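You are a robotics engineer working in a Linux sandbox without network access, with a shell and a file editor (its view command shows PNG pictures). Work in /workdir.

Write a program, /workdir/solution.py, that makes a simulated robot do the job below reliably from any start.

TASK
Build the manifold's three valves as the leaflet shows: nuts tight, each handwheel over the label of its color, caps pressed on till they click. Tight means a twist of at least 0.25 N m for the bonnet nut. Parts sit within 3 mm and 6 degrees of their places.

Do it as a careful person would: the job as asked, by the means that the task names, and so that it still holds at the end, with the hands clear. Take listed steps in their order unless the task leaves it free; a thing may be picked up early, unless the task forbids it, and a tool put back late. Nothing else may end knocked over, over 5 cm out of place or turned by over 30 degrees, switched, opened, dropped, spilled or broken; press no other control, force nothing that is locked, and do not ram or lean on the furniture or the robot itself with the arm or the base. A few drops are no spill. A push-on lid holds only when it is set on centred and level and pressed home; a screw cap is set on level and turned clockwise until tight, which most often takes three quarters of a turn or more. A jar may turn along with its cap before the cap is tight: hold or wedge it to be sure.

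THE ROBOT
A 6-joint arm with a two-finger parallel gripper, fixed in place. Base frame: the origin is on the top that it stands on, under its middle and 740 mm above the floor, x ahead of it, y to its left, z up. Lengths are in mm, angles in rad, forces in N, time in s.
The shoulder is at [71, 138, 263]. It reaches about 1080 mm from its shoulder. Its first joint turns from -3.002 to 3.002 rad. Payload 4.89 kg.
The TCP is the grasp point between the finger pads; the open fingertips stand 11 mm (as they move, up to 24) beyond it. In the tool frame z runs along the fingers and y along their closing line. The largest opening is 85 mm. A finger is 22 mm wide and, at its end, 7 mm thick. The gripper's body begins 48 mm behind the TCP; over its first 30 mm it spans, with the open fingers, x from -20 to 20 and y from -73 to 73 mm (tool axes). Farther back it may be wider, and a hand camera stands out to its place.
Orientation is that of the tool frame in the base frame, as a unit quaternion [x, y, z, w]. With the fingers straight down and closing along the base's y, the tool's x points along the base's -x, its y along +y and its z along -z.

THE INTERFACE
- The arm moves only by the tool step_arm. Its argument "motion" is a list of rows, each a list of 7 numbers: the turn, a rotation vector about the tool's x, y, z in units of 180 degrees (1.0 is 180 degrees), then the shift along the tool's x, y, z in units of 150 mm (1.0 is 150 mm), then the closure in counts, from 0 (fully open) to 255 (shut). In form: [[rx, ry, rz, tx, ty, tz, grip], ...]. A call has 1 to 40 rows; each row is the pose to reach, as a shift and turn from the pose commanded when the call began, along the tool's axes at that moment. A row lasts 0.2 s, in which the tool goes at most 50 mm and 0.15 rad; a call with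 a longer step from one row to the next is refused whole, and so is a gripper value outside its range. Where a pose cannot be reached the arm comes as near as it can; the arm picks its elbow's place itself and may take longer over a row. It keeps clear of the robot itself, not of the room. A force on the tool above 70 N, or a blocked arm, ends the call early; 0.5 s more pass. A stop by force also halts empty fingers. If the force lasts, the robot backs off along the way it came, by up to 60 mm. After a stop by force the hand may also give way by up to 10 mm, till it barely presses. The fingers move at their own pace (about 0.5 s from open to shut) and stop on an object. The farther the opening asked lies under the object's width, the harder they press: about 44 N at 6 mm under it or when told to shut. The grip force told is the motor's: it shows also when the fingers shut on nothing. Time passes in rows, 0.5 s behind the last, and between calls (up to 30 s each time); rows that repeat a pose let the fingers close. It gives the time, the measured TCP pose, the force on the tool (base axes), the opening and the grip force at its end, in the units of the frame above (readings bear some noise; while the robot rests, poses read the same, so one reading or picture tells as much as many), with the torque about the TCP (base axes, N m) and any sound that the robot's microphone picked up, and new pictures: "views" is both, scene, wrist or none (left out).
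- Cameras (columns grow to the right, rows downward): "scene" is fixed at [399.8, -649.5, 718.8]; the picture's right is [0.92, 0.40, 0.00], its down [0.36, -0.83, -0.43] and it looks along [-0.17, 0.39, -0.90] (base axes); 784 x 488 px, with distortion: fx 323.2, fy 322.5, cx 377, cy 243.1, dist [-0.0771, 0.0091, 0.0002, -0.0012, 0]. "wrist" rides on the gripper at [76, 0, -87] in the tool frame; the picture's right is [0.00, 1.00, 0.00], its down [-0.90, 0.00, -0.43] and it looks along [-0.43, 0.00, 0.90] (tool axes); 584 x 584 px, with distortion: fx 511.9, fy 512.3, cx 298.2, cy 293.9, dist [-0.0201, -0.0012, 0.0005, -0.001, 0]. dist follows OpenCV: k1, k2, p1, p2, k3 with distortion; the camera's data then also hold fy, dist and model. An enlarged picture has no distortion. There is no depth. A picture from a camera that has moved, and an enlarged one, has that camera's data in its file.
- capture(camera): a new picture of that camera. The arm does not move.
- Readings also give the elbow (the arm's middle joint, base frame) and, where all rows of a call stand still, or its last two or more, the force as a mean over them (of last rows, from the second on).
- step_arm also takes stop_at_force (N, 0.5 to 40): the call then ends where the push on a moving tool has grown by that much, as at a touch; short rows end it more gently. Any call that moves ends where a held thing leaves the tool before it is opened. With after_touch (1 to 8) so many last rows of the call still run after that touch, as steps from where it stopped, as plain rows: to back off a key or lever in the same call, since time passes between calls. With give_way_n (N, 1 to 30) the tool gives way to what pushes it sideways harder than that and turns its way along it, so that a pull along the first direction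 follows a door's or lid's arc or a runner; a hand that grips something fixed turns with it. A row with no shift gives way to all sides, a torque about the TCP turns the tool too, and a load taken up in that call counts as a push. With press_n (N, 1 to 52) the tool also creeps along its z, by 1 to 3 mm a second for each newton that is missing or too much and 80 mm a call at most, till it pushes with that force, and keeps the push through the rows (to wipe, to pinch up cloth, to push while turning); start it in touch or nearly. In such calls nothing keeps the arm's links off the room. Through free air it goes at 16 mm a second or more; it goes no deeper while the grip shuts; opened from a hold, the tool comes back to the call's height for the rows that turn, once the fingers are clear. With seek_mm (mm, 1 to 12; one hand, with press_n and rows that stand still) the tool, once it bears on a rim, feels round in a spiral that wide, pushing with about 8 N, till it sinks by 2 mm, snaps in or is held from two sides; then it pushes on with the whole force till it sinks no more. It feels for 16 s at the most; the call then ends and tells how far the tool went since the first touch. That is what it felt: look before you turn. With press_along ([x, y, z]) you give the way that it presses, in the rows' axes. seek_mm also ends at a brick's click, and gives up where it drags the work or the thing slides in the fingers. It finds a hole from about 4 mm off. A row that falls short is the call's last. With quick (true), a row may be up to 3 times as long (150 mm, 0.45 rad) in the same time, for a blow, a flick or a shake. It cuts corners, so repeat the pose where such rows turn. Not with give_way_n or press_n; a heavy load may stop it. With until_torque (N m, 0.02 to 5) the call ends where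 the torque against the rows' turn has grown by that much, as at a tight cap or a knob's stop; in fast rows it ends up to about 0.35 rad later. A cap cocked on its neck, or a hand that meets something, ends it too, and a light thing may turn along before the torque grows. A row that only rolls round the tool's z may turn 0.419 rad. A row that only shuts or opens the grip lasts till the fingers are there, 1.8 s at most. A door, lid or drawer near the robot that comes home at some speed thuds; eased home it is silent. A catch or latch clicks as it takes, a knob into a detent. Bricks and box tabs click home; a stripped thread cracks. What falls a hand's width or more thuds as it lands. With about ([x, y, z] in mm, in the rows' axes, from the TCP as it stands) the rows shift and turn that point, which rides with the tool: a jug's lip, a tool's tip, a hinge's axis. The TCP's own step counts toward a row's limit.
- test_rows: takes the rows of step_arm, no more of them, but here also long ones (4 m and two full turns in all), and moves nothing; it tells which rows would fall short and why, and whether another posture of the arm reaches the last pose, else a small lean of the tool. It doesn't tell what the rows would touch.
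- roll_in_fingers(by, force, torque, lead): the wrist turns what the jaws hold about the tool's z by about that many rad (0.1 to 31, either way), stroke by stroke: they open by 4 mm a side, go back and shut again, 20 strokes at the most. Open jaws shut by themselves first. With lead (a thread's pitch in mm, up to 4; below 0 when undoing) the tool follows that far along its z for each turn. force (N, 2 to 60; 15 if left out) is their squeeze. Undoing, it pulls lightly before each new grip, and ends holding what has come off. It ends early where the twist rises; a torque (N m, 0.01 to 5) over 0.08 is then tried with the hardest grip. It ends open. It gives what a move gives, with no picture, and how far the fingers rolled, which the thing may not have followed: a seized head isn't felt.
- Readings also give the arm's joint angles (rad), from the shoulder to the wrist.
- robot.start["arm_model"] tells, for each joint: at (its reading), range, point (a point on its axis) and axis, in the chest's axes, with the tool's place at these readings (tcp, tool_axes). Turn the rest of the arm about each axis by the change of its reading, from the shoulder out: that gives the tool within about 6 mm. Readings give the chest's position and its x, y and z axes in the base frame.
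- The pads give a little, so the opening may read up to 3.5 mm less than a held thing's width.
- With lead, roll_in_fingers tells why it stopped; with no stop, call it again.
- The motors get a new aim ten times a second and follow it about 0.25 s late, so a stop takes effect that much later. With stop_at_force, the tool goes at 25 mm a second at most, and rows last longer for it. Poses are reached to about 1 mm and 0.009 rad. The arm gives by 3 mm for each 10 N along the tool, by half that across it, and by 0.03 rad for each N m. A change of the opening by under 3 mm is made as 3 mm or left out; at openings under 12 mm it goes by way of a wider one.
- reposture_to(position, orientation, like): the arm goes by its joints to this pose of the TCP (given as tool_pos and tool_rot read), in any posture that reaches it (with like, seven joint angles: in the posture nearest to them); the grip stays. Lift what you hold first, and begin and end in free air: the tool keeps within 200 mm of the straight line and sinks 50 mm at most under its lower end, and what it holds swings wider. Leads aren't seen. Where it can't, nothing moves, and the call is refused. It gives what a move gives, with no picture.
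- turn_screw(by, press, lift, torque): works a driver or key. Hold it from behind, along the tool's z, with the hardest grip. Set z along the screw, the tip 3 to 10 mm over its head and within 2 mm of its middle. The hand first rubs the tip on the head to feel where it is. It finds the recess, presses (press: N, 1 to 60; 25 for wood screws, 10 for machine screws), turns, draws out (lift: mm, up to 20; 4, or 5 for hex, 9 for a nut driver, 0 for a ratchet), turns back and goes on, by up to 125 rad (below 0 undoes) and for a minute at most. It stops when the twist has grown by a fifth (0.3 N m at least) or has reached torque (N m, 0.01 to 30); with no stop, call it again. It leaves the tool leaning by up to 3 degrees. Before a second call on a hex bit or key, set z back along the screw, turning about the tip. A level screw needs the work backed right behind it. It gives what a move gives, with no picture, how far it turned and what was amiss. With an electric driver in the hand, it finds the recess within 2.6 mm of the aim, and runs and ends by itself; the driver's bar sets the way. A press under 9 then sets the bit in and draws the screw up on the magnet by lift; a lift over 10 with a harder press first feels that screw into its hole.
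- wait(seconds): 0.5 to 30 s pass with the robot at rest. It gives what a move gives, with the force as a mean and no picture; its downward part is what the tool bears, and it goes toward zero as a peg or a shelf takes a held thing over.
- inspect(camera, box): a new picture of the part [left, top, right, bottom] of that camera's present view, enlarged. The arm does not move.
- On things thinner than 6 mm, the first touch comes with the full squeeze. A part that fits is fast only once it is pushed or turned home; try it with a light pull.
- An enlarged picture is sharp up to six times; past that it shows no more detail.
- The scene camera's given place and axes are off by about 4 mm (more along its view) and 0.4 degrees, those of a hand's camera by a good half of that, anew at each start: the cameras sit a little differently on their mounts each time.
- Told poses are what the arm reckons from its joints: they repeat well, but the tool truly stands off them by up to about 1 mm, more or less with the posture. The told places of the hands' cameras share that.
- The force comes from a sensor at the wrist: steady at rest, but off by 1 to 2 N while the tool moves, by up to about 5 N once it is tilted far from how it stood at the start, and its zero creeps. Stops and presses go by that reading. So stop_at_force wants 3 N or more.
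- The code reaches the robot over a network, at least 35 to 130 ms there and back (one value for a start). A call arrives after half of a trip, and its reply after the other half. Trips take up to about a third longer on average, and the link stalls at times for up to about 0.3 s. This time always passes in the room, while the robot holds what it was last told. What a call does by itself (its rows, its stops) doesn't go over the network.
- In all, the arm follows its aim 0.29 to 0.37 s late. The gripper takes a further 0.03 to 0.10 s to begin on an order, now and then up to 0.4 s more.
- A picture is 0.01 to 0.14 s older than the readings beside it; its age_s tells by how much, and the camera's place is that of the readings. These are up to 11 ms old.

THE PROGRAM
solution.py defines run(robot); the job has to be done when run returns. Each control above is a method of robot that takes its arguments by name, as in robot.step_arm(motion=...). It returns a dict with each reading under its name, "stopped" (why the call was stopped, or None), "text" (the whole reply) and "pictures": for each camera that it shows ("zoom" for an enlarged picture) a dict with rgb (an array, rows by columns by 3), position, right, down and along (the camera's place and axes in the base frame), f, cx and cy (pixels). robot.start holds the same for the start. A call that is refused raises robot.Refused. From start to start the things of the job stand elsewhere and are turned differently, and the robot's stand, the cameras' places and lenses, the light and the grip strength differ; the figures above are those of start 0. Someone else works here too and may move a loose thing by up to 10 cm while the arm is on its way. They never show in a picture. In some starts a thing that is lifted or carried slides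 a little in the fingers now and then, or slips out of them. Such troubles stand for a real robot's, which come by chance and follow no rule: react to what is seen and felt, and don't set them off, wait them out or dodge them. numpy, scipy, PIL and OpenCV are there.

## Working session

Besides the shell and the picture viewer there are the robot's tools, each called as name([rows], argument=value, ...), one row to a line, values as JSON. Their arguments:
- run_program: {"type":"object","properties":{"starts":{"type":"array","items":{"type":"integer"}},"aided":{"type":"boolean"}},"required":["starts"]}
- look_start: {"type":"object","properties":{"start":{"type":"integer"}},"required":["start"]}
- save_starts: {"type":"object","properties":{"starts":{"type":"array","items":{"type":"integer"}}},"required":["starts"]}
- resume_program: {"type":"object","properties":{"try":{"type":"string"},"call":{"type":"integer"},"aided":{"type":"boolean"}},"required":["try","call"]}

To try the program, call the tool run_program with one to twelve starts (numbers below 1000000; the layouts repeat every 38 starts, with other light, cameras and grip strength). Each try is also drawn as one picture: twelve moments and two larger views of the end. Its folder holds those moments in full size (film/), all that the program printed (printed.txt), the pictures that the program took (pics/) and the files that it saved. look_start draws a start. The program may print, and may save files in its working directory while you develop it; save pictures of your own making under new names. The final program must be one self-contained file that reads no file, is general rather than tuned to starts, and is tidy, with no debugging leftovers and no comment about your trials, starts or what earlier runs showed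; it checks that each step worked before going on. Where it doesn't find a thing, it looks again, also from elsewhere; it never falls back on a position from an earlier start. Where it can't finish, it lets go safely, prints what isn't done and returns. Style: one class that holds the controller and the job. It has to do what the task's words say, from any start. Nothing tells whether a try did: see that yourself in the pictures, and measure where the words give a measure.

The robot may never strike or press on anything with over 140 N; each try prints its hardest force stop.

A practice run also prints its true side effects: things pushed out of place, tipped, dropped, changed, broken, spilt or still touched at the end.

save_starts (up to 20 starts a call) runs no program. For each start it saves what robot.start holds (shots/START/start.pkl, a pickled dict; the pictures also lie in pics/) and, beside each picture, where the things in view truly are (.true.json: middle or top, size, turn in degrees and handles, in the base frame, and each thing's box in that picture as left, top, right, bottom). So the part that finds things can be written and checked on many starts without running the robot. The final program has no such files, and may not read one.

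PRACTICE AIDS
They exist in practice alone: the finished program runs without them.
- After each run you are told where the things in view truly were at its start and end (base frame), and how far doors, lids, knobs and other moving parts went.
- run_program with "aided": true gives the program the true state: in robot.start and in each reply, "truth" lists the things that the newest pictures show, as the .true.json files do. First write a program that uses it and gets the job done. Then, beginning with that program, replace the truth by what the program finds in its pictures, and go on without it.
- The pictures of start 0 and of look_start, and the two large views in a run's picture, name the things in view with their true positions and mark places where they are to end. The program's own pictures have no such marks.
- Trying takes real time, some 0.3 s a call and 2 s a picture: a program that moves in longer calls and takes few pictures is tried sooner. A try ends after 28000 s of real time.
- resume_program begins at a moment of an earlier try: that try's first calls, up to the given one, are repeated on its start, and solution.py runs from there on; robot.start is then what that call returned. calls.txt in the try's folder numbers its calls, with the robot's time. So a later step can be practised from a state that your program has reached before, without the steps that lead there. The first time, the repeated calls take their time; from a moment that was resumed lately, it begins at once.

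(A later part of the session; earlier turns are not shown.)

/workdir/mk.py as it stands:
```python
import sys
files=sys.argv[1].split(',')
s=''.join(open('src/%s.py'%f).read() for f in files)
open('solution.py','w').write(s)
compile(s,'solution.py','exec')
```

run_program(starts=[2,5,11,14,19,23,31,36])

```text
start 2: the program ran to its end; ended at 1891 s after 784 calls; force stops 0; side effects: none; picture: runs/048_start2/film.png
truly, at the start (base frame, mm): valve cartridge middle [374.0, -566.0, 32.0], turned -66.0 degrees; chrome cover middle [198.0, -385.0, 11.0], turned -101.0 degrees; blue handwheel middle [235.0, -494.0, 8.0], turned -108.0 degrees; valve cartridge middle [307.0, -518.0, 32.0], turned 120.0 degrees; chrome cover middle [33.0, -626.0, 11.0], turned 48.0 degrees; red handwheel middle [84.0, -335.0, 8.0], turned 83.0 degrees; valve cartridge middle [206.0, -785.0, 32.0], turned -77.0 degrees; chrome cover middle [-252.0, -597.0, 11.0], turned -102.0 degrees; green handwheel middle [108.0, -701.0, 8.0], turned -36.0 degrees; bonnet nut middle [396.0, -834.0, 8.0], turned -38.0 degrees; stem cap middle [490.0, -593.0, 8.0], turned -30.0 degrees; bonnet nut middle [335.0, -899.0, 8.0], turned -121.0 degrees; stem cap middle [183.0, -725.0, 8.0], turned -173.0 degrees; stem cap middle [291.0, -405.0, 8.0], turned 64.0 degrees
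truly, at the end (base frame, mm): valve cartridge middle [127.0, -551.0, 98.0], turned -9.0 degrees; chrome cover middle [217.0, -580.0, 23.0], turned 96.0 degrees; blue handwheel middle [262.0, -686.0, 114.0], turned -76.0 degrees; chrome cover middle [261.0, -686.0, 85.0], turned 67.0 degrees; red handwheel middle [194.0, -619.0, 114.0], turned 89.0 degrees; valve cartridge middle [194.0, -619.0, 98.0], turned -80.0 degrees; stem cap middle [194.0, -619.0, 130.0], turned -66.0 degrees; stem cap middle [262.0, -686.0, 130.0], turned -67.0 degrees; bonnet nut middle [127.0, -552.0, 84.0], turned -22.0 degrees; stem cap middle [292.0, -403.0, 8.0], turned 63.0 degrees; leaflet middle [-5.0, -798.0, 133.0], turned 135.0 degrees; cartridge holder middle [318.0, -799.0, 9.0], turned 135.0 degrees
A cartridge fell out of the fingers.
A nut fell out of the fingers.
A cover fell out of the fingers.
A wheel fell out of the fingers.
A cap fell out of the fingers.
A cap fell out of the fingers.
--
A cartridge slid in the fingers.
Not done on the green valve: cover, wheel, cap

start 5: the program ran to its end; ended at 1405 s after 616 calls; force stops 0; side effects: none; picture: runs/048_start5/film.png
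truly, at the start (base frame, mm): valve cartridge middle [475.0, -578.0, 32.0], turned 34.0 degrees; chrome cover middle [173.0, -395.0, 11.0], turned 163.0 degrees; blue handwheel middle [178.0, -679.0, 8.0], turned 7.0 degrees; valve cartridge middle [285.0, -400.0, 32.0], turned 55.0 degrees; chrome cover middle [311.0, -473.0, 11.0], turned 133.0 degrees; red handwheel middle [-167.0, -455.0, 8.0], turned -17.0 degrees; valve cartridge middle [291.0, -838.0, 32.0], turned -171.0 degrees; chrome cover middle [13.0, -361.0, 11.0], turned -66.0 degrees; green handwheel middle [237.0, -343.0, 8.0], turned 124.0 degrees; bonnet nut middle [416.0, -900.0, 8.0], turned -157.0 degrees; stem cap middle [378.0, -625.0, 8.0], turned -176.0 degrees; bonnet nut middle [433.0, -665.0, 8.0], turned 56.0 degrees; stem cap middle [125.0, -291.0, 8.0], turned 139.0 degrees; bonnet nut middle [381.0, -829.0, 8.0], turned 144.0 degrees; stem cap middle [429.0, -467.0, 8.0], turned -19.0 degrees; leaflet middle [3.0, -729.0, 133.0], turned 136.0 degrees
truly, at the end (base frame, mm): chrome cover middle [195.0, -549.0, 85.0], turned 172.0 degrees; blue handwheel middle [262.0, -615.0, 114.0], turned -170.0 degrees; chrome cover middle [262.0, -615.0, 85.0], turned 84.0 degrees; red handwheel middle [195.0, -548.0, 114.0], turned 60.0 degrees; valve cartridge middle [127.0, -481.0, 98.0], turned 180.0 degrees; chrome cover middle [127.0, -481.0, 85.0], turned -42.0 degrees; green handwheel middle [127.0, -481.0, 114.0], turned 120.0 degrees; stem cap middle [127.0, -481.0, 130.0], turned -129.0 degrees; stem cap middle [195.0, -548.0, 130.0], turned -85.0 degrees; stem cap middle [262.0, -615.0, 130.0], turned -90.0 degrees; leaflet middle [3.0, -729.0, 133.0], turned 136.0 degrees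; cartridge holder middle [318.0, -728.0, 9.0], turned 135.0 degrees
A cartridge fell out of the fingers.
A nut fell out of the fingers.
A cover fell out of the fingers.
A wheel fell out of the fingers.
A cap fell out of the fingers.
A cap fell out of the fingers.
--
A wheel slid in the fingers.

start 11: the program ran to its end; ended at 1581 s after 688 calls; force stops 0; side effects: none; picture: runs/048_start11/film.png
truly, at the start (base frame, mm): valve cartridge middle [119.0, -694.0, 32.0], turned 33.0 degrees; chrome cover middle [141.0, -317.0, 11.0], turned 163.0 degrees; blue handwheel middle [-133.0, -392.0, 8.0], turned 129.0 degrees; valve cartridge middle [353.0, -566.0, 32.0], turned 66.0 degrees; chrome cover middle [186.0, -391.0, 11.0], turned -120.0 degrees; red handwheel middle [-297.0, -500.0, 8.0], turned 164.0 degrees; valve cartridge middle [260.0, -497.0, 32.0], turned -31.0 degrees; chrome cover middle [-76.0, -449.0, 11.0], turned -32.0 degrees; green handwheel middle [-22.0, -574.0, 8.0], turned 104.0 degrees; bonnet nut middle [398.0, -750.0, 8.0], turned 160.0 degrees; stem cap middle [170.0, -735.0, 8.0], turned -168.0 degrees; bonnet nut middle [257.0, -825.0, 8.0], turned 129.0 degrees; stem cap middle [49.0, -602.0, 8.0], turned 69.0 degrees; bonnet nut middle [230.0, -908.0, 8.0], turned -122.0 degrees; stem cap middle [59.0, -650.0, 8.0], turned 81.0 degrees
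truly, at the end (base frame, mm): blue handwheel middle [191.0, -615.0, 114.0], turned 109.0 degrees; chrome cover middle [191.0, -616.0, 85.0], turned -104.0 degrees; red handwheel middle [124.0, -548.0, 114.0], turned 70.0 degrees; valve cartridge middle [57.0, -481.0, 98.0], turned 42.0 degrees; chrome cover middle [57.0, -480.0, 85.0], turned 5.0 degrees; green handwheel middle [57.0, -481.0, 114.0], turned -10.0 degrees; stem cap middle [191.0, -615.0, 130.0], turned 40.0 degrees; stem cap middle [124.0, -548.0, 130.0], turned 69.0 degrees; stem cap middle [57.0, -481.0, 130.0], turned -44.0 degrees; leaflet middle [-66.0, -738.0, 133.0], turned 135.0 degrees; cartridge holder middle [247.0, -728.0, 9.0], turned 135.0 degrees
A cartridge fell out of the fingers.
A nut fell out of the fingers.
A cover fell out of the fingers.
A cap fell out of the fingers.
A cap fell out of the fingers.
--
A cartridge slid in the fingers.

start 14: the program ran to its end; ended at 1409 s after 646 calls; force stops 0; side effects: none; picture: runs/048_start14/film.png
truly, at the start (base frame, mm): valve cartridge middle [565.0, -439.0, 32.0], turned 176.0 degrees; chrome cover middle [407.0, -422.0, 11.0], turned -164.0 degrees; blue handwheel middle [166.0, -298.0, 8.0], turned 169.0 degrees; valve cartridge middle [848.0, -380.0, 32.0], turned 27.0 degrees; chrome cover middle [344.0, -128.0, 11.0], turned -97.0 degrees; red handwheel middle [144.0, -540.0, 8.0], turned 75.0 degrees; valve cartridge middle [603.0, -62.0, 32.0], turned 15.0 degrees; chrome cover middle [197.0, -447.0, 11.0], turned -102.0 degrees; green handwheel middle [255.0, -365.0, 8.0], turned 12.0 degrees; bonnet nut middle [758.0, -479.0, 8.0], turned 109.0 degrees; stem cap middle [487.0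, -421.0, 8.0], turned -76.0 degrees; bonnet nut middle [884.0, -293.0, 8.0], turned -139.0 degrees; stem cap middle [243.0, -286.0, 8.0], turned -32.0 degrees; bonnet nut middle [665.0, -126.0, 8.0], turned -76.0 degrees; stem cap middle [324.0, -401.0, 8.0], turned 47.0 degrees; leaflet middle [475.0, -569.0, 133.0], turned 180.0 degrees
truly, at the end (base frame, mm): chrome cover middle [570.0, -300.0, 85.0], turned -30.0 degrees; blue handwheel middle [570.0, -300.0, 114.0], turned 143.0 degrees; valve cartridge middle [380.0, -300.0, 98.0], turned -8.0 degrees; chrome cover middle [475.0, -300.0, 85.0], turned -95.0 degrees; red handwheel middle [475.0, -300.0, 114.0], turned 120.0 degrees; chrome cover middle [380.0, -300.0, 85.0], turned -75.0 degrees; green handwheel middle [380.0, -300.0, 114.0], turned 31.0 degrees; stem cap middle [380.0, -300.0, 130.0], turned -123.0 degrees; stem cap middle [475.0, -300.0, 130.0], turned 134.0 degrees; stem cap middle [570.0, -300.0, 130.0], turned 77.0 degrees; leaflet middle [475.0, -569.0, 133.0], turned 180.0 degrees; cartridge holder middle [691.0, -340.0, 9.0], turned 180.0 degrees
A cartridge fell out of the fingers.
A nut fell out of the fingers.
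A cover fell out of the fingers.
A wheel fell out of the fingers.
A cap fell out of the fingers.
A cap fell out of the fingers.
--
A nut fell out of the fingers.
A cap slid in the fingers.

start 19: the program ran to its end; ended at 1737 s after 769 calls; force stops 0; side effects: none; picture: runs/048_start19/film.png
truly, at the start (base frame, mm): valve cartridge middle [411.0, -672.0, 32.0], turned -167.0 degrees; chrome cover middle [-112.0, -344.0, 11.0], turned -129.0 degrees; blue handwheel middle [99.0, -239.0, 8.0], turned -41.0 degrees; valve cartridge middle [220.0, -796.0, 32.0], turned 49.0 degrees; chrome cover middle [208.0, -201.0, 11.0], turned 4.0 degrees; red handwheel middle [-239.0, -352.0, 8.0], turned -37.0 degrees; valve cartridge middle [413.0, -434.0, 32.0], turned -66.0 degrees; chrome cover middle [43.0, -480.0, 11.0], turned -34.0 degrees; green handwheel middle [-9.0, -340.0, 8.0], turned 146.0 degrees; bonnet nut middle [351.0, -455.0, 8.0], turned 114.0 degrees; stem cap middle [239.0, -346.0, 8.0], turned 173.0 degrees; bonnet nut middle [338.0, -763.0, 8.0], turned 69.0 degrees; stem cap middle [355.0, -527.0, 8.0], turned -125.0 degrees; bonnet nut middle [97.0, -529.0, 8.0], turned 158.0 degrees; stem cap middle [133.0, -573.0, 8.0], turned 28.0 degrees; cartridge holder middle [283.0, -622.0, 9.0], turned 135.0 degrees
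truly, at the end (base frame, mm): valve cartridge middle [92.0, -375.0, 98.0], turned -23.0 degrees; chrome cover middle [92.0, -374.0, 85.0], turned -89.0 degrees; blue handwheel middle [226.0, -509.0, 114.0], turned 25.0 degrees; chrome cover middle [159.0, -441.0, 85.0], turned 155.0 degrees; red handwheel middle [159.0, -442.0, 114.0], turned -159.0 degrees; chrome cover middle [226.0, -509.0, 85.0], turned -123.0 degrees; green handwheel middle [92.0, -374.0, 114.0], turned 30.0 degrees; stem cap middle [92.0, -375.0, 130.0], turned -109.0 degrees; stem cap middle [226.0, -509.0, 130.0], turned -116.0 degrees; stem cap middle [159.0, -441.0, 131.0], turned 78.0 degrees; leaflet middle [-26.0, -629.0, 133.0], turned 136.0 degrees; cartridge holder middle [283.0, -622.0, 9.0], turned 135.0 degrees
A cartridge fell out of the fingers.
A nut fell out of the fingers.
A cover fell out of the fingers.
A wheel fell out of the fingers.
A cap fell out of the fingers.
A cap fell out of the fingers.
--
A nut fell out of the fingers.
A cover fell out of the fingers.
A cap slid in the fingers.

start 23: the program ran to its end; ended at 1683 s after 712 calls; force stops 0; side effects: none; picture: runs/048_start23/film.png
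truly, at the start (base frame, mm): valve cartridge middle [343.0, -378.0, 32.0], turned 31.0 degrees; chrome cover middle [219.0, -285.0, 11.0], turned 140.0 degrees; blue handwheel middle [312.0, -198.0, 8.0], turned 28.0 degrees; valve cartridge middle [431.0, -146.0, 32.0], turned -102.0 degrees; chrome cover middle [326.0, -103.0, 11.0], turned -114.0 degrees; red handwheel middle [410.0, -393.0, 8.0], turned 87.0 degrees; valve cartridge middle [676.0, -499.0, 32.0], turned 112.0 degrees; chrome cover middle [184.0, -206.0, 11.0], turned 179.0 degrees; green handwheel middle [178.0, -370.0, 8.0], turned 85.0 degrees; bonnet nut middle [755.0, -329.0, 8.0], turned -50.0 degrees; stem cap middle [493.0, -101.0, 8.0], turned 16.0 degrees; bonnet nut middle [571.0, -135.0, 8.0], turned -48.0 degrees; stem cap middle [381.0, -220.0, 8.0], turned 177.0 degrees; bonnet nut middle [567.0, -394.0, 8.0], turned 152.0 degrees; stem cap middle [245.0, -152.0, 8.0], turned -104.0 degrees
truly, at the end (base frame, mm): chrome cover middle [425.0, -300.0, 85.0], turned -121.0 degrees; blue handwheel middle [519.0, -300.0, 114.0], turned 38.0 degrees; valve cartridge middle [330.0, -300.0, 98.0], turned 78.0 degrees; chrome cover middle [520.0, -300.0, 85.0], turned -135.0 degrees; red handwheel middle [425.0, -300.0, 114.0], turned -38.0 degrees; chrome cover middle [330.0, -299.0, 85.0], turned -160.0 degrees; green handwheel middle [330.0, -300.0, 114.0], turned -59.0 degrees; stem cap middle [520.0, -300.0, 130.0], turned -3.0 degrees; stem cap middle [404.0, -257.0, 20.0], turned 56.0 degrees; stem cap middle [425.0, -300.0, 130.0], turned 133.0 degrees; leaflet middle [407.0, -550.0, 133.0], turned -177.0 degrees; cartridge holder middle [640.0, -340.0, 9.0], turned 180.0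 degrees
A cartridge fell out of the fingers.
A nut fell out of the fingers.
A cover fell out of the fingers.
A wheel fell out of the fingers.
A cap fell out of the fingers.
A cap fell out of the fingers.
--
Not done on the green valve: cap

start 31: the program ran to its end; ended at 1674 s after 715 calls; force stops 0; side effects: none; picture: runs/048_start31/film.png
truly, at the start (base frame, mm): valve cartridge middle [367.0, -607.0, 32.0], turned 68.0 degrees; chrome cover middle [277.0, -449.0, 11.0], turned 122.0 degrees; blue handwheel middle [-29.0, -364.0, 8.0], turned -71.0 degrees; valve cartridge middle [466.0, -720.0, 32.0], turned 27.0 degrees; chrome cover middle [-170.0, -529.0, 11.0], turned -161.0 degrees; red handwheel middle [92.0, -588.0, 8.0], turned -67.0 degrees; valve cartridge middle [155.0, -630.0, 32.0], turned 63.0 degrees; chrome cover middle [-17.0, -493.0, 11.0], turned 47.0 degrees; green handwheel middle [-223.0, -402.0, 8.0], turned -115.0 degrees; bonnet nut middle [440.0, -557.0, 8.0], turned -97.0 degrees; stem cap middle [199.0, -730.0, 8.0], turned 173.0 degrees; bonnet nut middle [340.0, -387.0, 8.0], turned 71.0 degrees; stem cap middle [221.0, -291.0, 8.0], turned -176.0 degrees; bonnet nut middle [406.0, -814.0, 8.0], turned 72.0 degrees; stem cap middle [15.0, -422.0, 8.0], turned -66.0 degrees
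truly, at the end (base frame, mm): valve cartridge middle [194.0, -548.0, 98.0], turned -65.0 degrees; chrome cover middle [261.0, -616.0, 85.0], turned 123.0 degrees; blue handwheel middle [262.0, -615.0, 114.0], turned -100.0 degrees; valve cartridge middle [127.0, -480.0, 98.0], turned -2.0 degrees; chrome cover middle [127.0, -480.0, 85.0], turned -130.0 degrees; red handwheel middle [194.0, -547.0, 114.0], turned 178.0 degrees; chrome cover middle [195.0, -548.0, 85.0], turned -113.0 degrees; green handwheel middle [828.0, -621.0, 27.0], turned 125.0 degrees; stem cap middle [194.0, -548.0, 130.0], turned 120.0 degrees; stem cap middle [262.0, -615.0, 130.0], turned 174.0 degrees; stem cap middle [200.0, -608.0, 21.0], turned -178.0 degrees; leaflet middle [5.0, -738.0, 133.0], turned 135.0 degrees; cartridge holder middle [318.0, -728.0, 9.0], turned 135.0 degrees
A cartridge fell out of the fingers.
A nut fell out of the fingers.
A cover fell out of the fingers.
A wheel fell out of the fingers.
A cap fell out of the fingers.
A cap fell out of the fingers.
--
A cartridge fell out of the fingers.
A cover fell out of the fingers.
Not done on the green valve: wheel, cap

start 36: the program ran to its end; ended at 1914 s after 828 calls; force stops 0; side effects: none; picture: runs/048_start36/film.png
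truly, at the start (base frame, mm): valve cartridge middle [329.0, -478.0, 32.0], turned 30.0 degrees; chrome cover middle [77.0, -297.0, 11.0], turned 171.0 degrees; blue handwheel middle [3.0, -487.0, 8.0], turned 120.0 degrees; valve cartridge middle [312.0, -897.0, 32.0], turned 108.0 degrees; chrome cover middle [87.0, -674.0, 11.0], turned 14.0 degrees; red handwheel middle [-93.0, -529.0, 8.0], turned -175.0 degrees; valve cartridge middle [289.0, -568.0, 32.0], turned 56.0 degrees; chrome cover middle [-191.0, -603.0, 11.0], turned 78.0 degrees; green handwheel middle [238.0, -401.0, 8.0], turned -96.0 degrees; bonnet nut middle [413.0, -649.0, 8.0], turned -42.0 degrees; stem cap middle [402.0, -800.0, 8.0], turned 125.0 degrees; bonnet nut middle [183.0, -770.0, 8.0], turned 62.0 degrees; stem cap middle [3.0, -620.0, 8.0], turned -126.0 degrees; bonnet nut middle [496.0, -695.0, 8.0], turned -143.0 degrees; stem cap middle [385.0, -608.0, 8.0], turned -27.0 degrees
truly, at the end (base frame, mm): valve cartridge middle [195.0, -618.0, 98.0], turned 50.0 degrees; chrome cover middle [194.0, -618.0, 85.0], turned 169.0 degrees; blue handwheel middle [262.0, -686.0, 114.0], turned 119.0 degrees; valve cartridge middle [127.0, -551.0, 98.0], turned -162.0 degrees; chrome cover middle [262.0, -685.0, 85.0], turned 24.0 degrees; red handwheel middle [194.0, -618.0, 114.0], turned -80.0 degrees; green handwheel middle [239.0, -401.0, 8.0], turned -94.0 degrees; stem cap middle [195.0, -618.0, 130.0], turned 105.0 degrees; bonnet nut middle [271.0, -411.0, 17.0], turned -105.0 degrees; stem cap middle [502.0, -803.0, 9.0], turned 53.0 degrees; stem cap middle [262.0, -686.0, 130.0], turned -118.0 degrees; leaflet middle [5.0, -809.0, 133.0], turned 135.0 degrees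; cartridge holder middle [318.0, -799.0, 9.0], turned 135.0 degrees
A cartridge fell out of the fingers.
A nut fell out of the fingers.
A wheel fell out of the fingers.
A cap fell out of the fingers.
A cap fell out of the fingers.
--
A cartridge slid in the fingers.
A cartridge slid in the fingers.
Not done on the green valve: nut, cover, wheel, cap
```

```bash
cd /workdir; cat > nt.sh <<'EOF'
# nt.sh run_start pattern : notes with call numbers
awk '$1!="#"{n=$1} $1=="#"{print n, $0}' runs/$1/log.txt | grep -v " # \(comb\|station\|examine\|hold\|still\|lowered\|height\|{\)" | grep -E "$2" | sed 's/, /,/g; s/# //' | cut -c1-${3:-120}
EOF
echo == 2; sh nt.sh 048_start2 "cover|rake" | tail -22; echo == 23; sh nt.sh 048_start23 "cap|rake" | tail -22; echo == 31;  sh nt.sh 048_start31 "wheel|rake" | tail -14; echo == 36; sh nt.sh 048_start36 "nut|rake" | tail -22
```

```text
== 2
561 pick cover [218.97,-568.82,35.85] -1.0
561 NOWAY cover [218.97,-568.82,35.85]
561 rake [-1.5,460.84,79.91,0.08,-0.06,0.5] [-38.97,22.5,0.0] 0.0
561 rake [-1.33,472.73,54.36,0.08,-0.48,-0.2] [-45.0,0.0,0.0] 0.0
561 rake [-1.35,446.92,47.0,0.18,-0.42,-0.63] [-45.0,0.0,0.0] 0.0
561 rake [-1.62,363.7,18.55,0.44,0.21,1.31] [-45.0,0.0,0.0] 0.0
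561 rake [-1.54,377.33,23.32,0.45,0.03,0.19] [-38.97,22.5,0.0] 0.0
561 rake [-1.45,487.67,61.3,-0.01,-0.2,0.57] [-38.97,22.5,0.0] 0.0
561 rake [-1.4,410.08,29.08,0.36,-0.29,-0.76] [-45.0,0.0,0.0] 0.0
561 rake [-1.51,375.88,19.27,0.46,-0.05,1.6] [-45.0,0.0,0.0] 0.0
564 identify cover [218.8,-569.99,36.61] -1.0 [0.73,0.98,0.0,1.15]
564 pick cover [218.8,-569.99,36.61] -1.0
564 NOWAY cover [218.8,-569.99,36.61]
564 rake [-1.49,465.32,83.49,0.07,-0.09,0.48] [-38.97,22.5,0.0] 0.0
564 rake [-1.37,434.91,44.66,0.24,-0.38,-0.67] [-45.0,0.0,0.0] 0.0
564 rake [-1.55,372.3,24.14,0.45,0.05,1.36] [-38.97,22.5,0.0] 0.0
564 rake [-1.63,361.18,19.13,0.45,0.26,1.41] [-45.0,0.0,0.0] 0.0
564 rake [-1.32,459.1,45.67,0.15,-0.5,-0.29] [-45.0,0.0,0.0] 0.0
564 rake [-1.44,394.79,25.43,0.44,-0.18,-0.77] [-45.0,0.0,0.0] 0.0
564 rake [-1.38,424.47,39.15,0.29,-0.36,2.31] [-45.0,0.0,0.0] 0.0
564 rake [-1.54,399.9,45.57,0.35,0.03,0.1] [-38.97,22.5,0.0] 0.0
567 identify cover [218.9,-570.1,36.74] -1.0 [0.73,0.98,0.0,1.15]
== 23
131 identify cap [226.67,-225.25,0.0] 1.0 [0.8,0.96,0.0,0.91]
159 STRESS drop cap [407.5,-192.5,138.1]
173 STRESS drop cap [586.3,-178.1,166.0]
177 identify cap [709.19,-158.6,0.0] 1.0 [0.73,0.94,0.0,0.85]
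177 STRESSED wheel1 cover1 cover1 wheel1 cartridge1 cartridge1 nut1 nut1 cap1 cartridge0 nut1 cover1 wheel1 cap1
498 pick cap [492.44,-100.78,0.0] 1.0
522 pick cap [709.19,-158.6,0.0] 1.0
525 REPLAN cap [709.19,-158.6,0.0] [708.4,-158.9,16.0] -1.0
525 pick cap [708.4,-158.9,16.0] -1.0
528 identify cap [1023.81,-64.28,0.0] 1.0 [0.02,0.91,0.21,0.31]
543 identify cap [621.09,-59.42,9.05] 0.0 [0.7,0.97,0.0,0.85]
543 pick cap [621.09,-59.42,9.05] 0.0
562 identify cap [666.97,-82.26,0.0] 1.0 [0.73,1.0,0.0,0.91]
562 pick cap [666.97,-82.26,0.0] 1.0
599 identify cap [216.55,31.46,0.0] 1.0 [0.15,0.75,0.22,0.25]
603 identify cap [-63.3,-475.04,9.05] 0.0 [0.13,0.9,0.38,0.28]
608 identify cap [163.92,85.43,9.05] 0.0 [0.32,0.26,0.0,0.17]
630 identify cap [641.1,-344.31,18.0] 1.0 [0.23,0.0,0.0,-0.05]
636 identify cap [579.49,-259.38,14.0] 1.0 [0.13,0.14,0.0,-0.03]
637 identify cap [587.42,-354.6,23.05] 0.0 [0.2,0.17,0.0,0.01]
654 identify cap [580.93,-366.4,23.05] 0.0 [0.2,0.11,0.0,-0.02]
687 identify cap [150.63,-157.0,9.05] 0.0 [0.52,0.41,0.18,0.38]
== 31
57 identify wheel [-29.16,-363.15,-0.0] 1.0 [0.61,0.68,0.0,0.82]
60 identify wheel [91.27,-587.79,-0.0] 1.0 [0.29,0.55,0.0,0.31]
65 identify wheel [-223.46,-401.69,-0.0] 1.0 [0.58,0.92,0.0,0.92]
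70 identify wheel [91.18,-587.96,-0.0] 1.0 [0.62,0.94,0.0,0.98]
83 parts 15 wheel cover nut cap cap wheel cover cover wheel cartridge cartridge cap nut cartridge nut
144 STRESS drop wheel [301.7,-505.3,151.0]
178 STRESSED wheel1 cover1 nut1 cap1 cover1 wheel1 cartridge1 cartridge1 nut1 cartridge0 nut1 cap0
451 pick wheel [-29.16,-363.15,-0.0] 1.0
468 identify wheel [455.25,-498.03,-0.0] 1.0 [0.7,0.85,0.0,0.96]
468 pick wheel [455.25,-498.03,-0.0] 1.0
487 pick wheel [91.18,-587.96,-0.0] 1.0
== 36
297 rake [-1.75,260.44,80.91,0.0,-0.0,2.09] [-0.0,-45.0,0.0] 28.77
306 rake [-1.75,259.32,80.87,0.0,-0.0,0.42] [-0.0,-45.0,0.0] 30.04
350 rake [-1.76,283.38,81.59,-0.01,0.0,0.03] [0.0,45.0,0.0] 28.8
427 rake [-1.26,460.74,80.29,0.01,0.0,-0.07] [0.0,45.0,0.0] 29.46
477 pick nut [414.24,-649.87,0.0] 1.0
505 pick nut [269.36,-412.06,10.89] 0.92
508 MOVED nut [269.36,-412.06,10.89]
511 identify nut [273.06,-411.18,0.0] 1.0 [0.17,0.78,0.12,0.3]
511 pick nut [498.12,-695.68,0.0] 1.0
542 identify nut [274.4,-412.61,16.0] -1.0 [0.22,0.72,0.19,0.25]
545 identify nut [271.69,-408.21,0.0] 1.0 [0.19,0.72,0.05,0.29]
553 identify nut [274.4,-410.46,0.0] 1.0 [0.16,0.81,0.02,0.33]
574 identify nut [378.49,-1009.34,19.2] 0.0 [0.1,0.0,0.0,-0.03]
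593 identify nut [259.57,-395.03,19.2] 0.0 [0.14,0.71,0.06,0.26]
600 identify nut [272.59,-411.3,0.0] 1.0 [0.21,0.93,0.0,0.51]
604 identify nut [426.42,-1067.64,19.2] 0.0 [0.05,0.0,0.0,-0.19]
605 identify nut [205.07,-1022.62,19.2] 0.0 [0.06,0.0,0.0,-0.21]
617 identify nut [273.44,-414.65,0.0] 1.0 [0.15,0.91,0.0,0.38]
620 identify nut [274.16,-411.95,0.0] 1.0 [0.28,0.72,0.04,0.39]
623 identify nut [262.82,-408.23,19.2] 0.0 [0.19,0.99,0.08,0.46]
671 identify nut [273.81,-408.43,0.0] 1.0 [0.14,0.83,0.0,0.39]
679 identify nut [260.53,-418.92,19.2] 0.0 [0.17,1.0,0.0,0.54]
```

```bash
cd /workdir && ls && ls src && wc -l src/* && cat m.sh
```

```text
base.py
cal.py
e1.py
ed.py
fin.py
final.py
final_v1.py
fit.pkl
lay.pkl
lay.py
lay2.py
lg.sh
lib.py
m.sh
m1.py
meas.py
mk.py
nt.sh
off.py
ov.py
pics
probe.py
pv.py
runs
sh.py
sheet.py
shots
solution.py
src
src_v1
src_v10
src_v11
src_v2
src_v3
src_v4
src_v5
src_v6
src_v7
src_v8
src_v9
start0
summ.py
t1.py
t10.py
t11.py
t12.py
t13.py
t14.py
t15.py
t16.py
t17.py
t18.py
t19.py
t2.py
t20.py
t21.py
t22.py
t23.py
t24.py
t25.py
t26.py
t27.py
t3.py
t30.py
t31.py
t32.py
t33.py
t34.py
t4.py
t5.py
t6.py
t7.py
t8.py
t9.py
a_head.py
b_arm.py
c_cam.py
d_fit.py
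dev.py
dev_aided.py
e_parts.py
e_room.py
e_watch.py
f_job.py
r_aided.py
r_collect.py
r_comb.py
r_fin.py
r_flip.py
r_probe.py
r_stress.py
r_un.py
r_x.py
   150 src/a_head.py
   362 src/b_arm.py
   182 src/c_cam.py
   133 src/d_fit.py
    23 src/dev.py
    36 src/dev_aided.py
   229 src/e_parts.py
   130 src/e_room.py
   153 src/e_watch.py
   458 src/f_job.py
     7 src/r_aided.py
     5 src/r_collect.py
    15 src/r_comb.py
     4 src/r_fin.py
    30 src/r_flip.py
    24 src/r_probe.py
    22 src/r_stress.py
     7 src/r_un.py
    12 src/r_x.py
  1982 total
python3 mk.py a_head,b_arm,c_cam,d_fit,e_room,e_parts,e_watch,f_job,dev,${1:-r_un}
```

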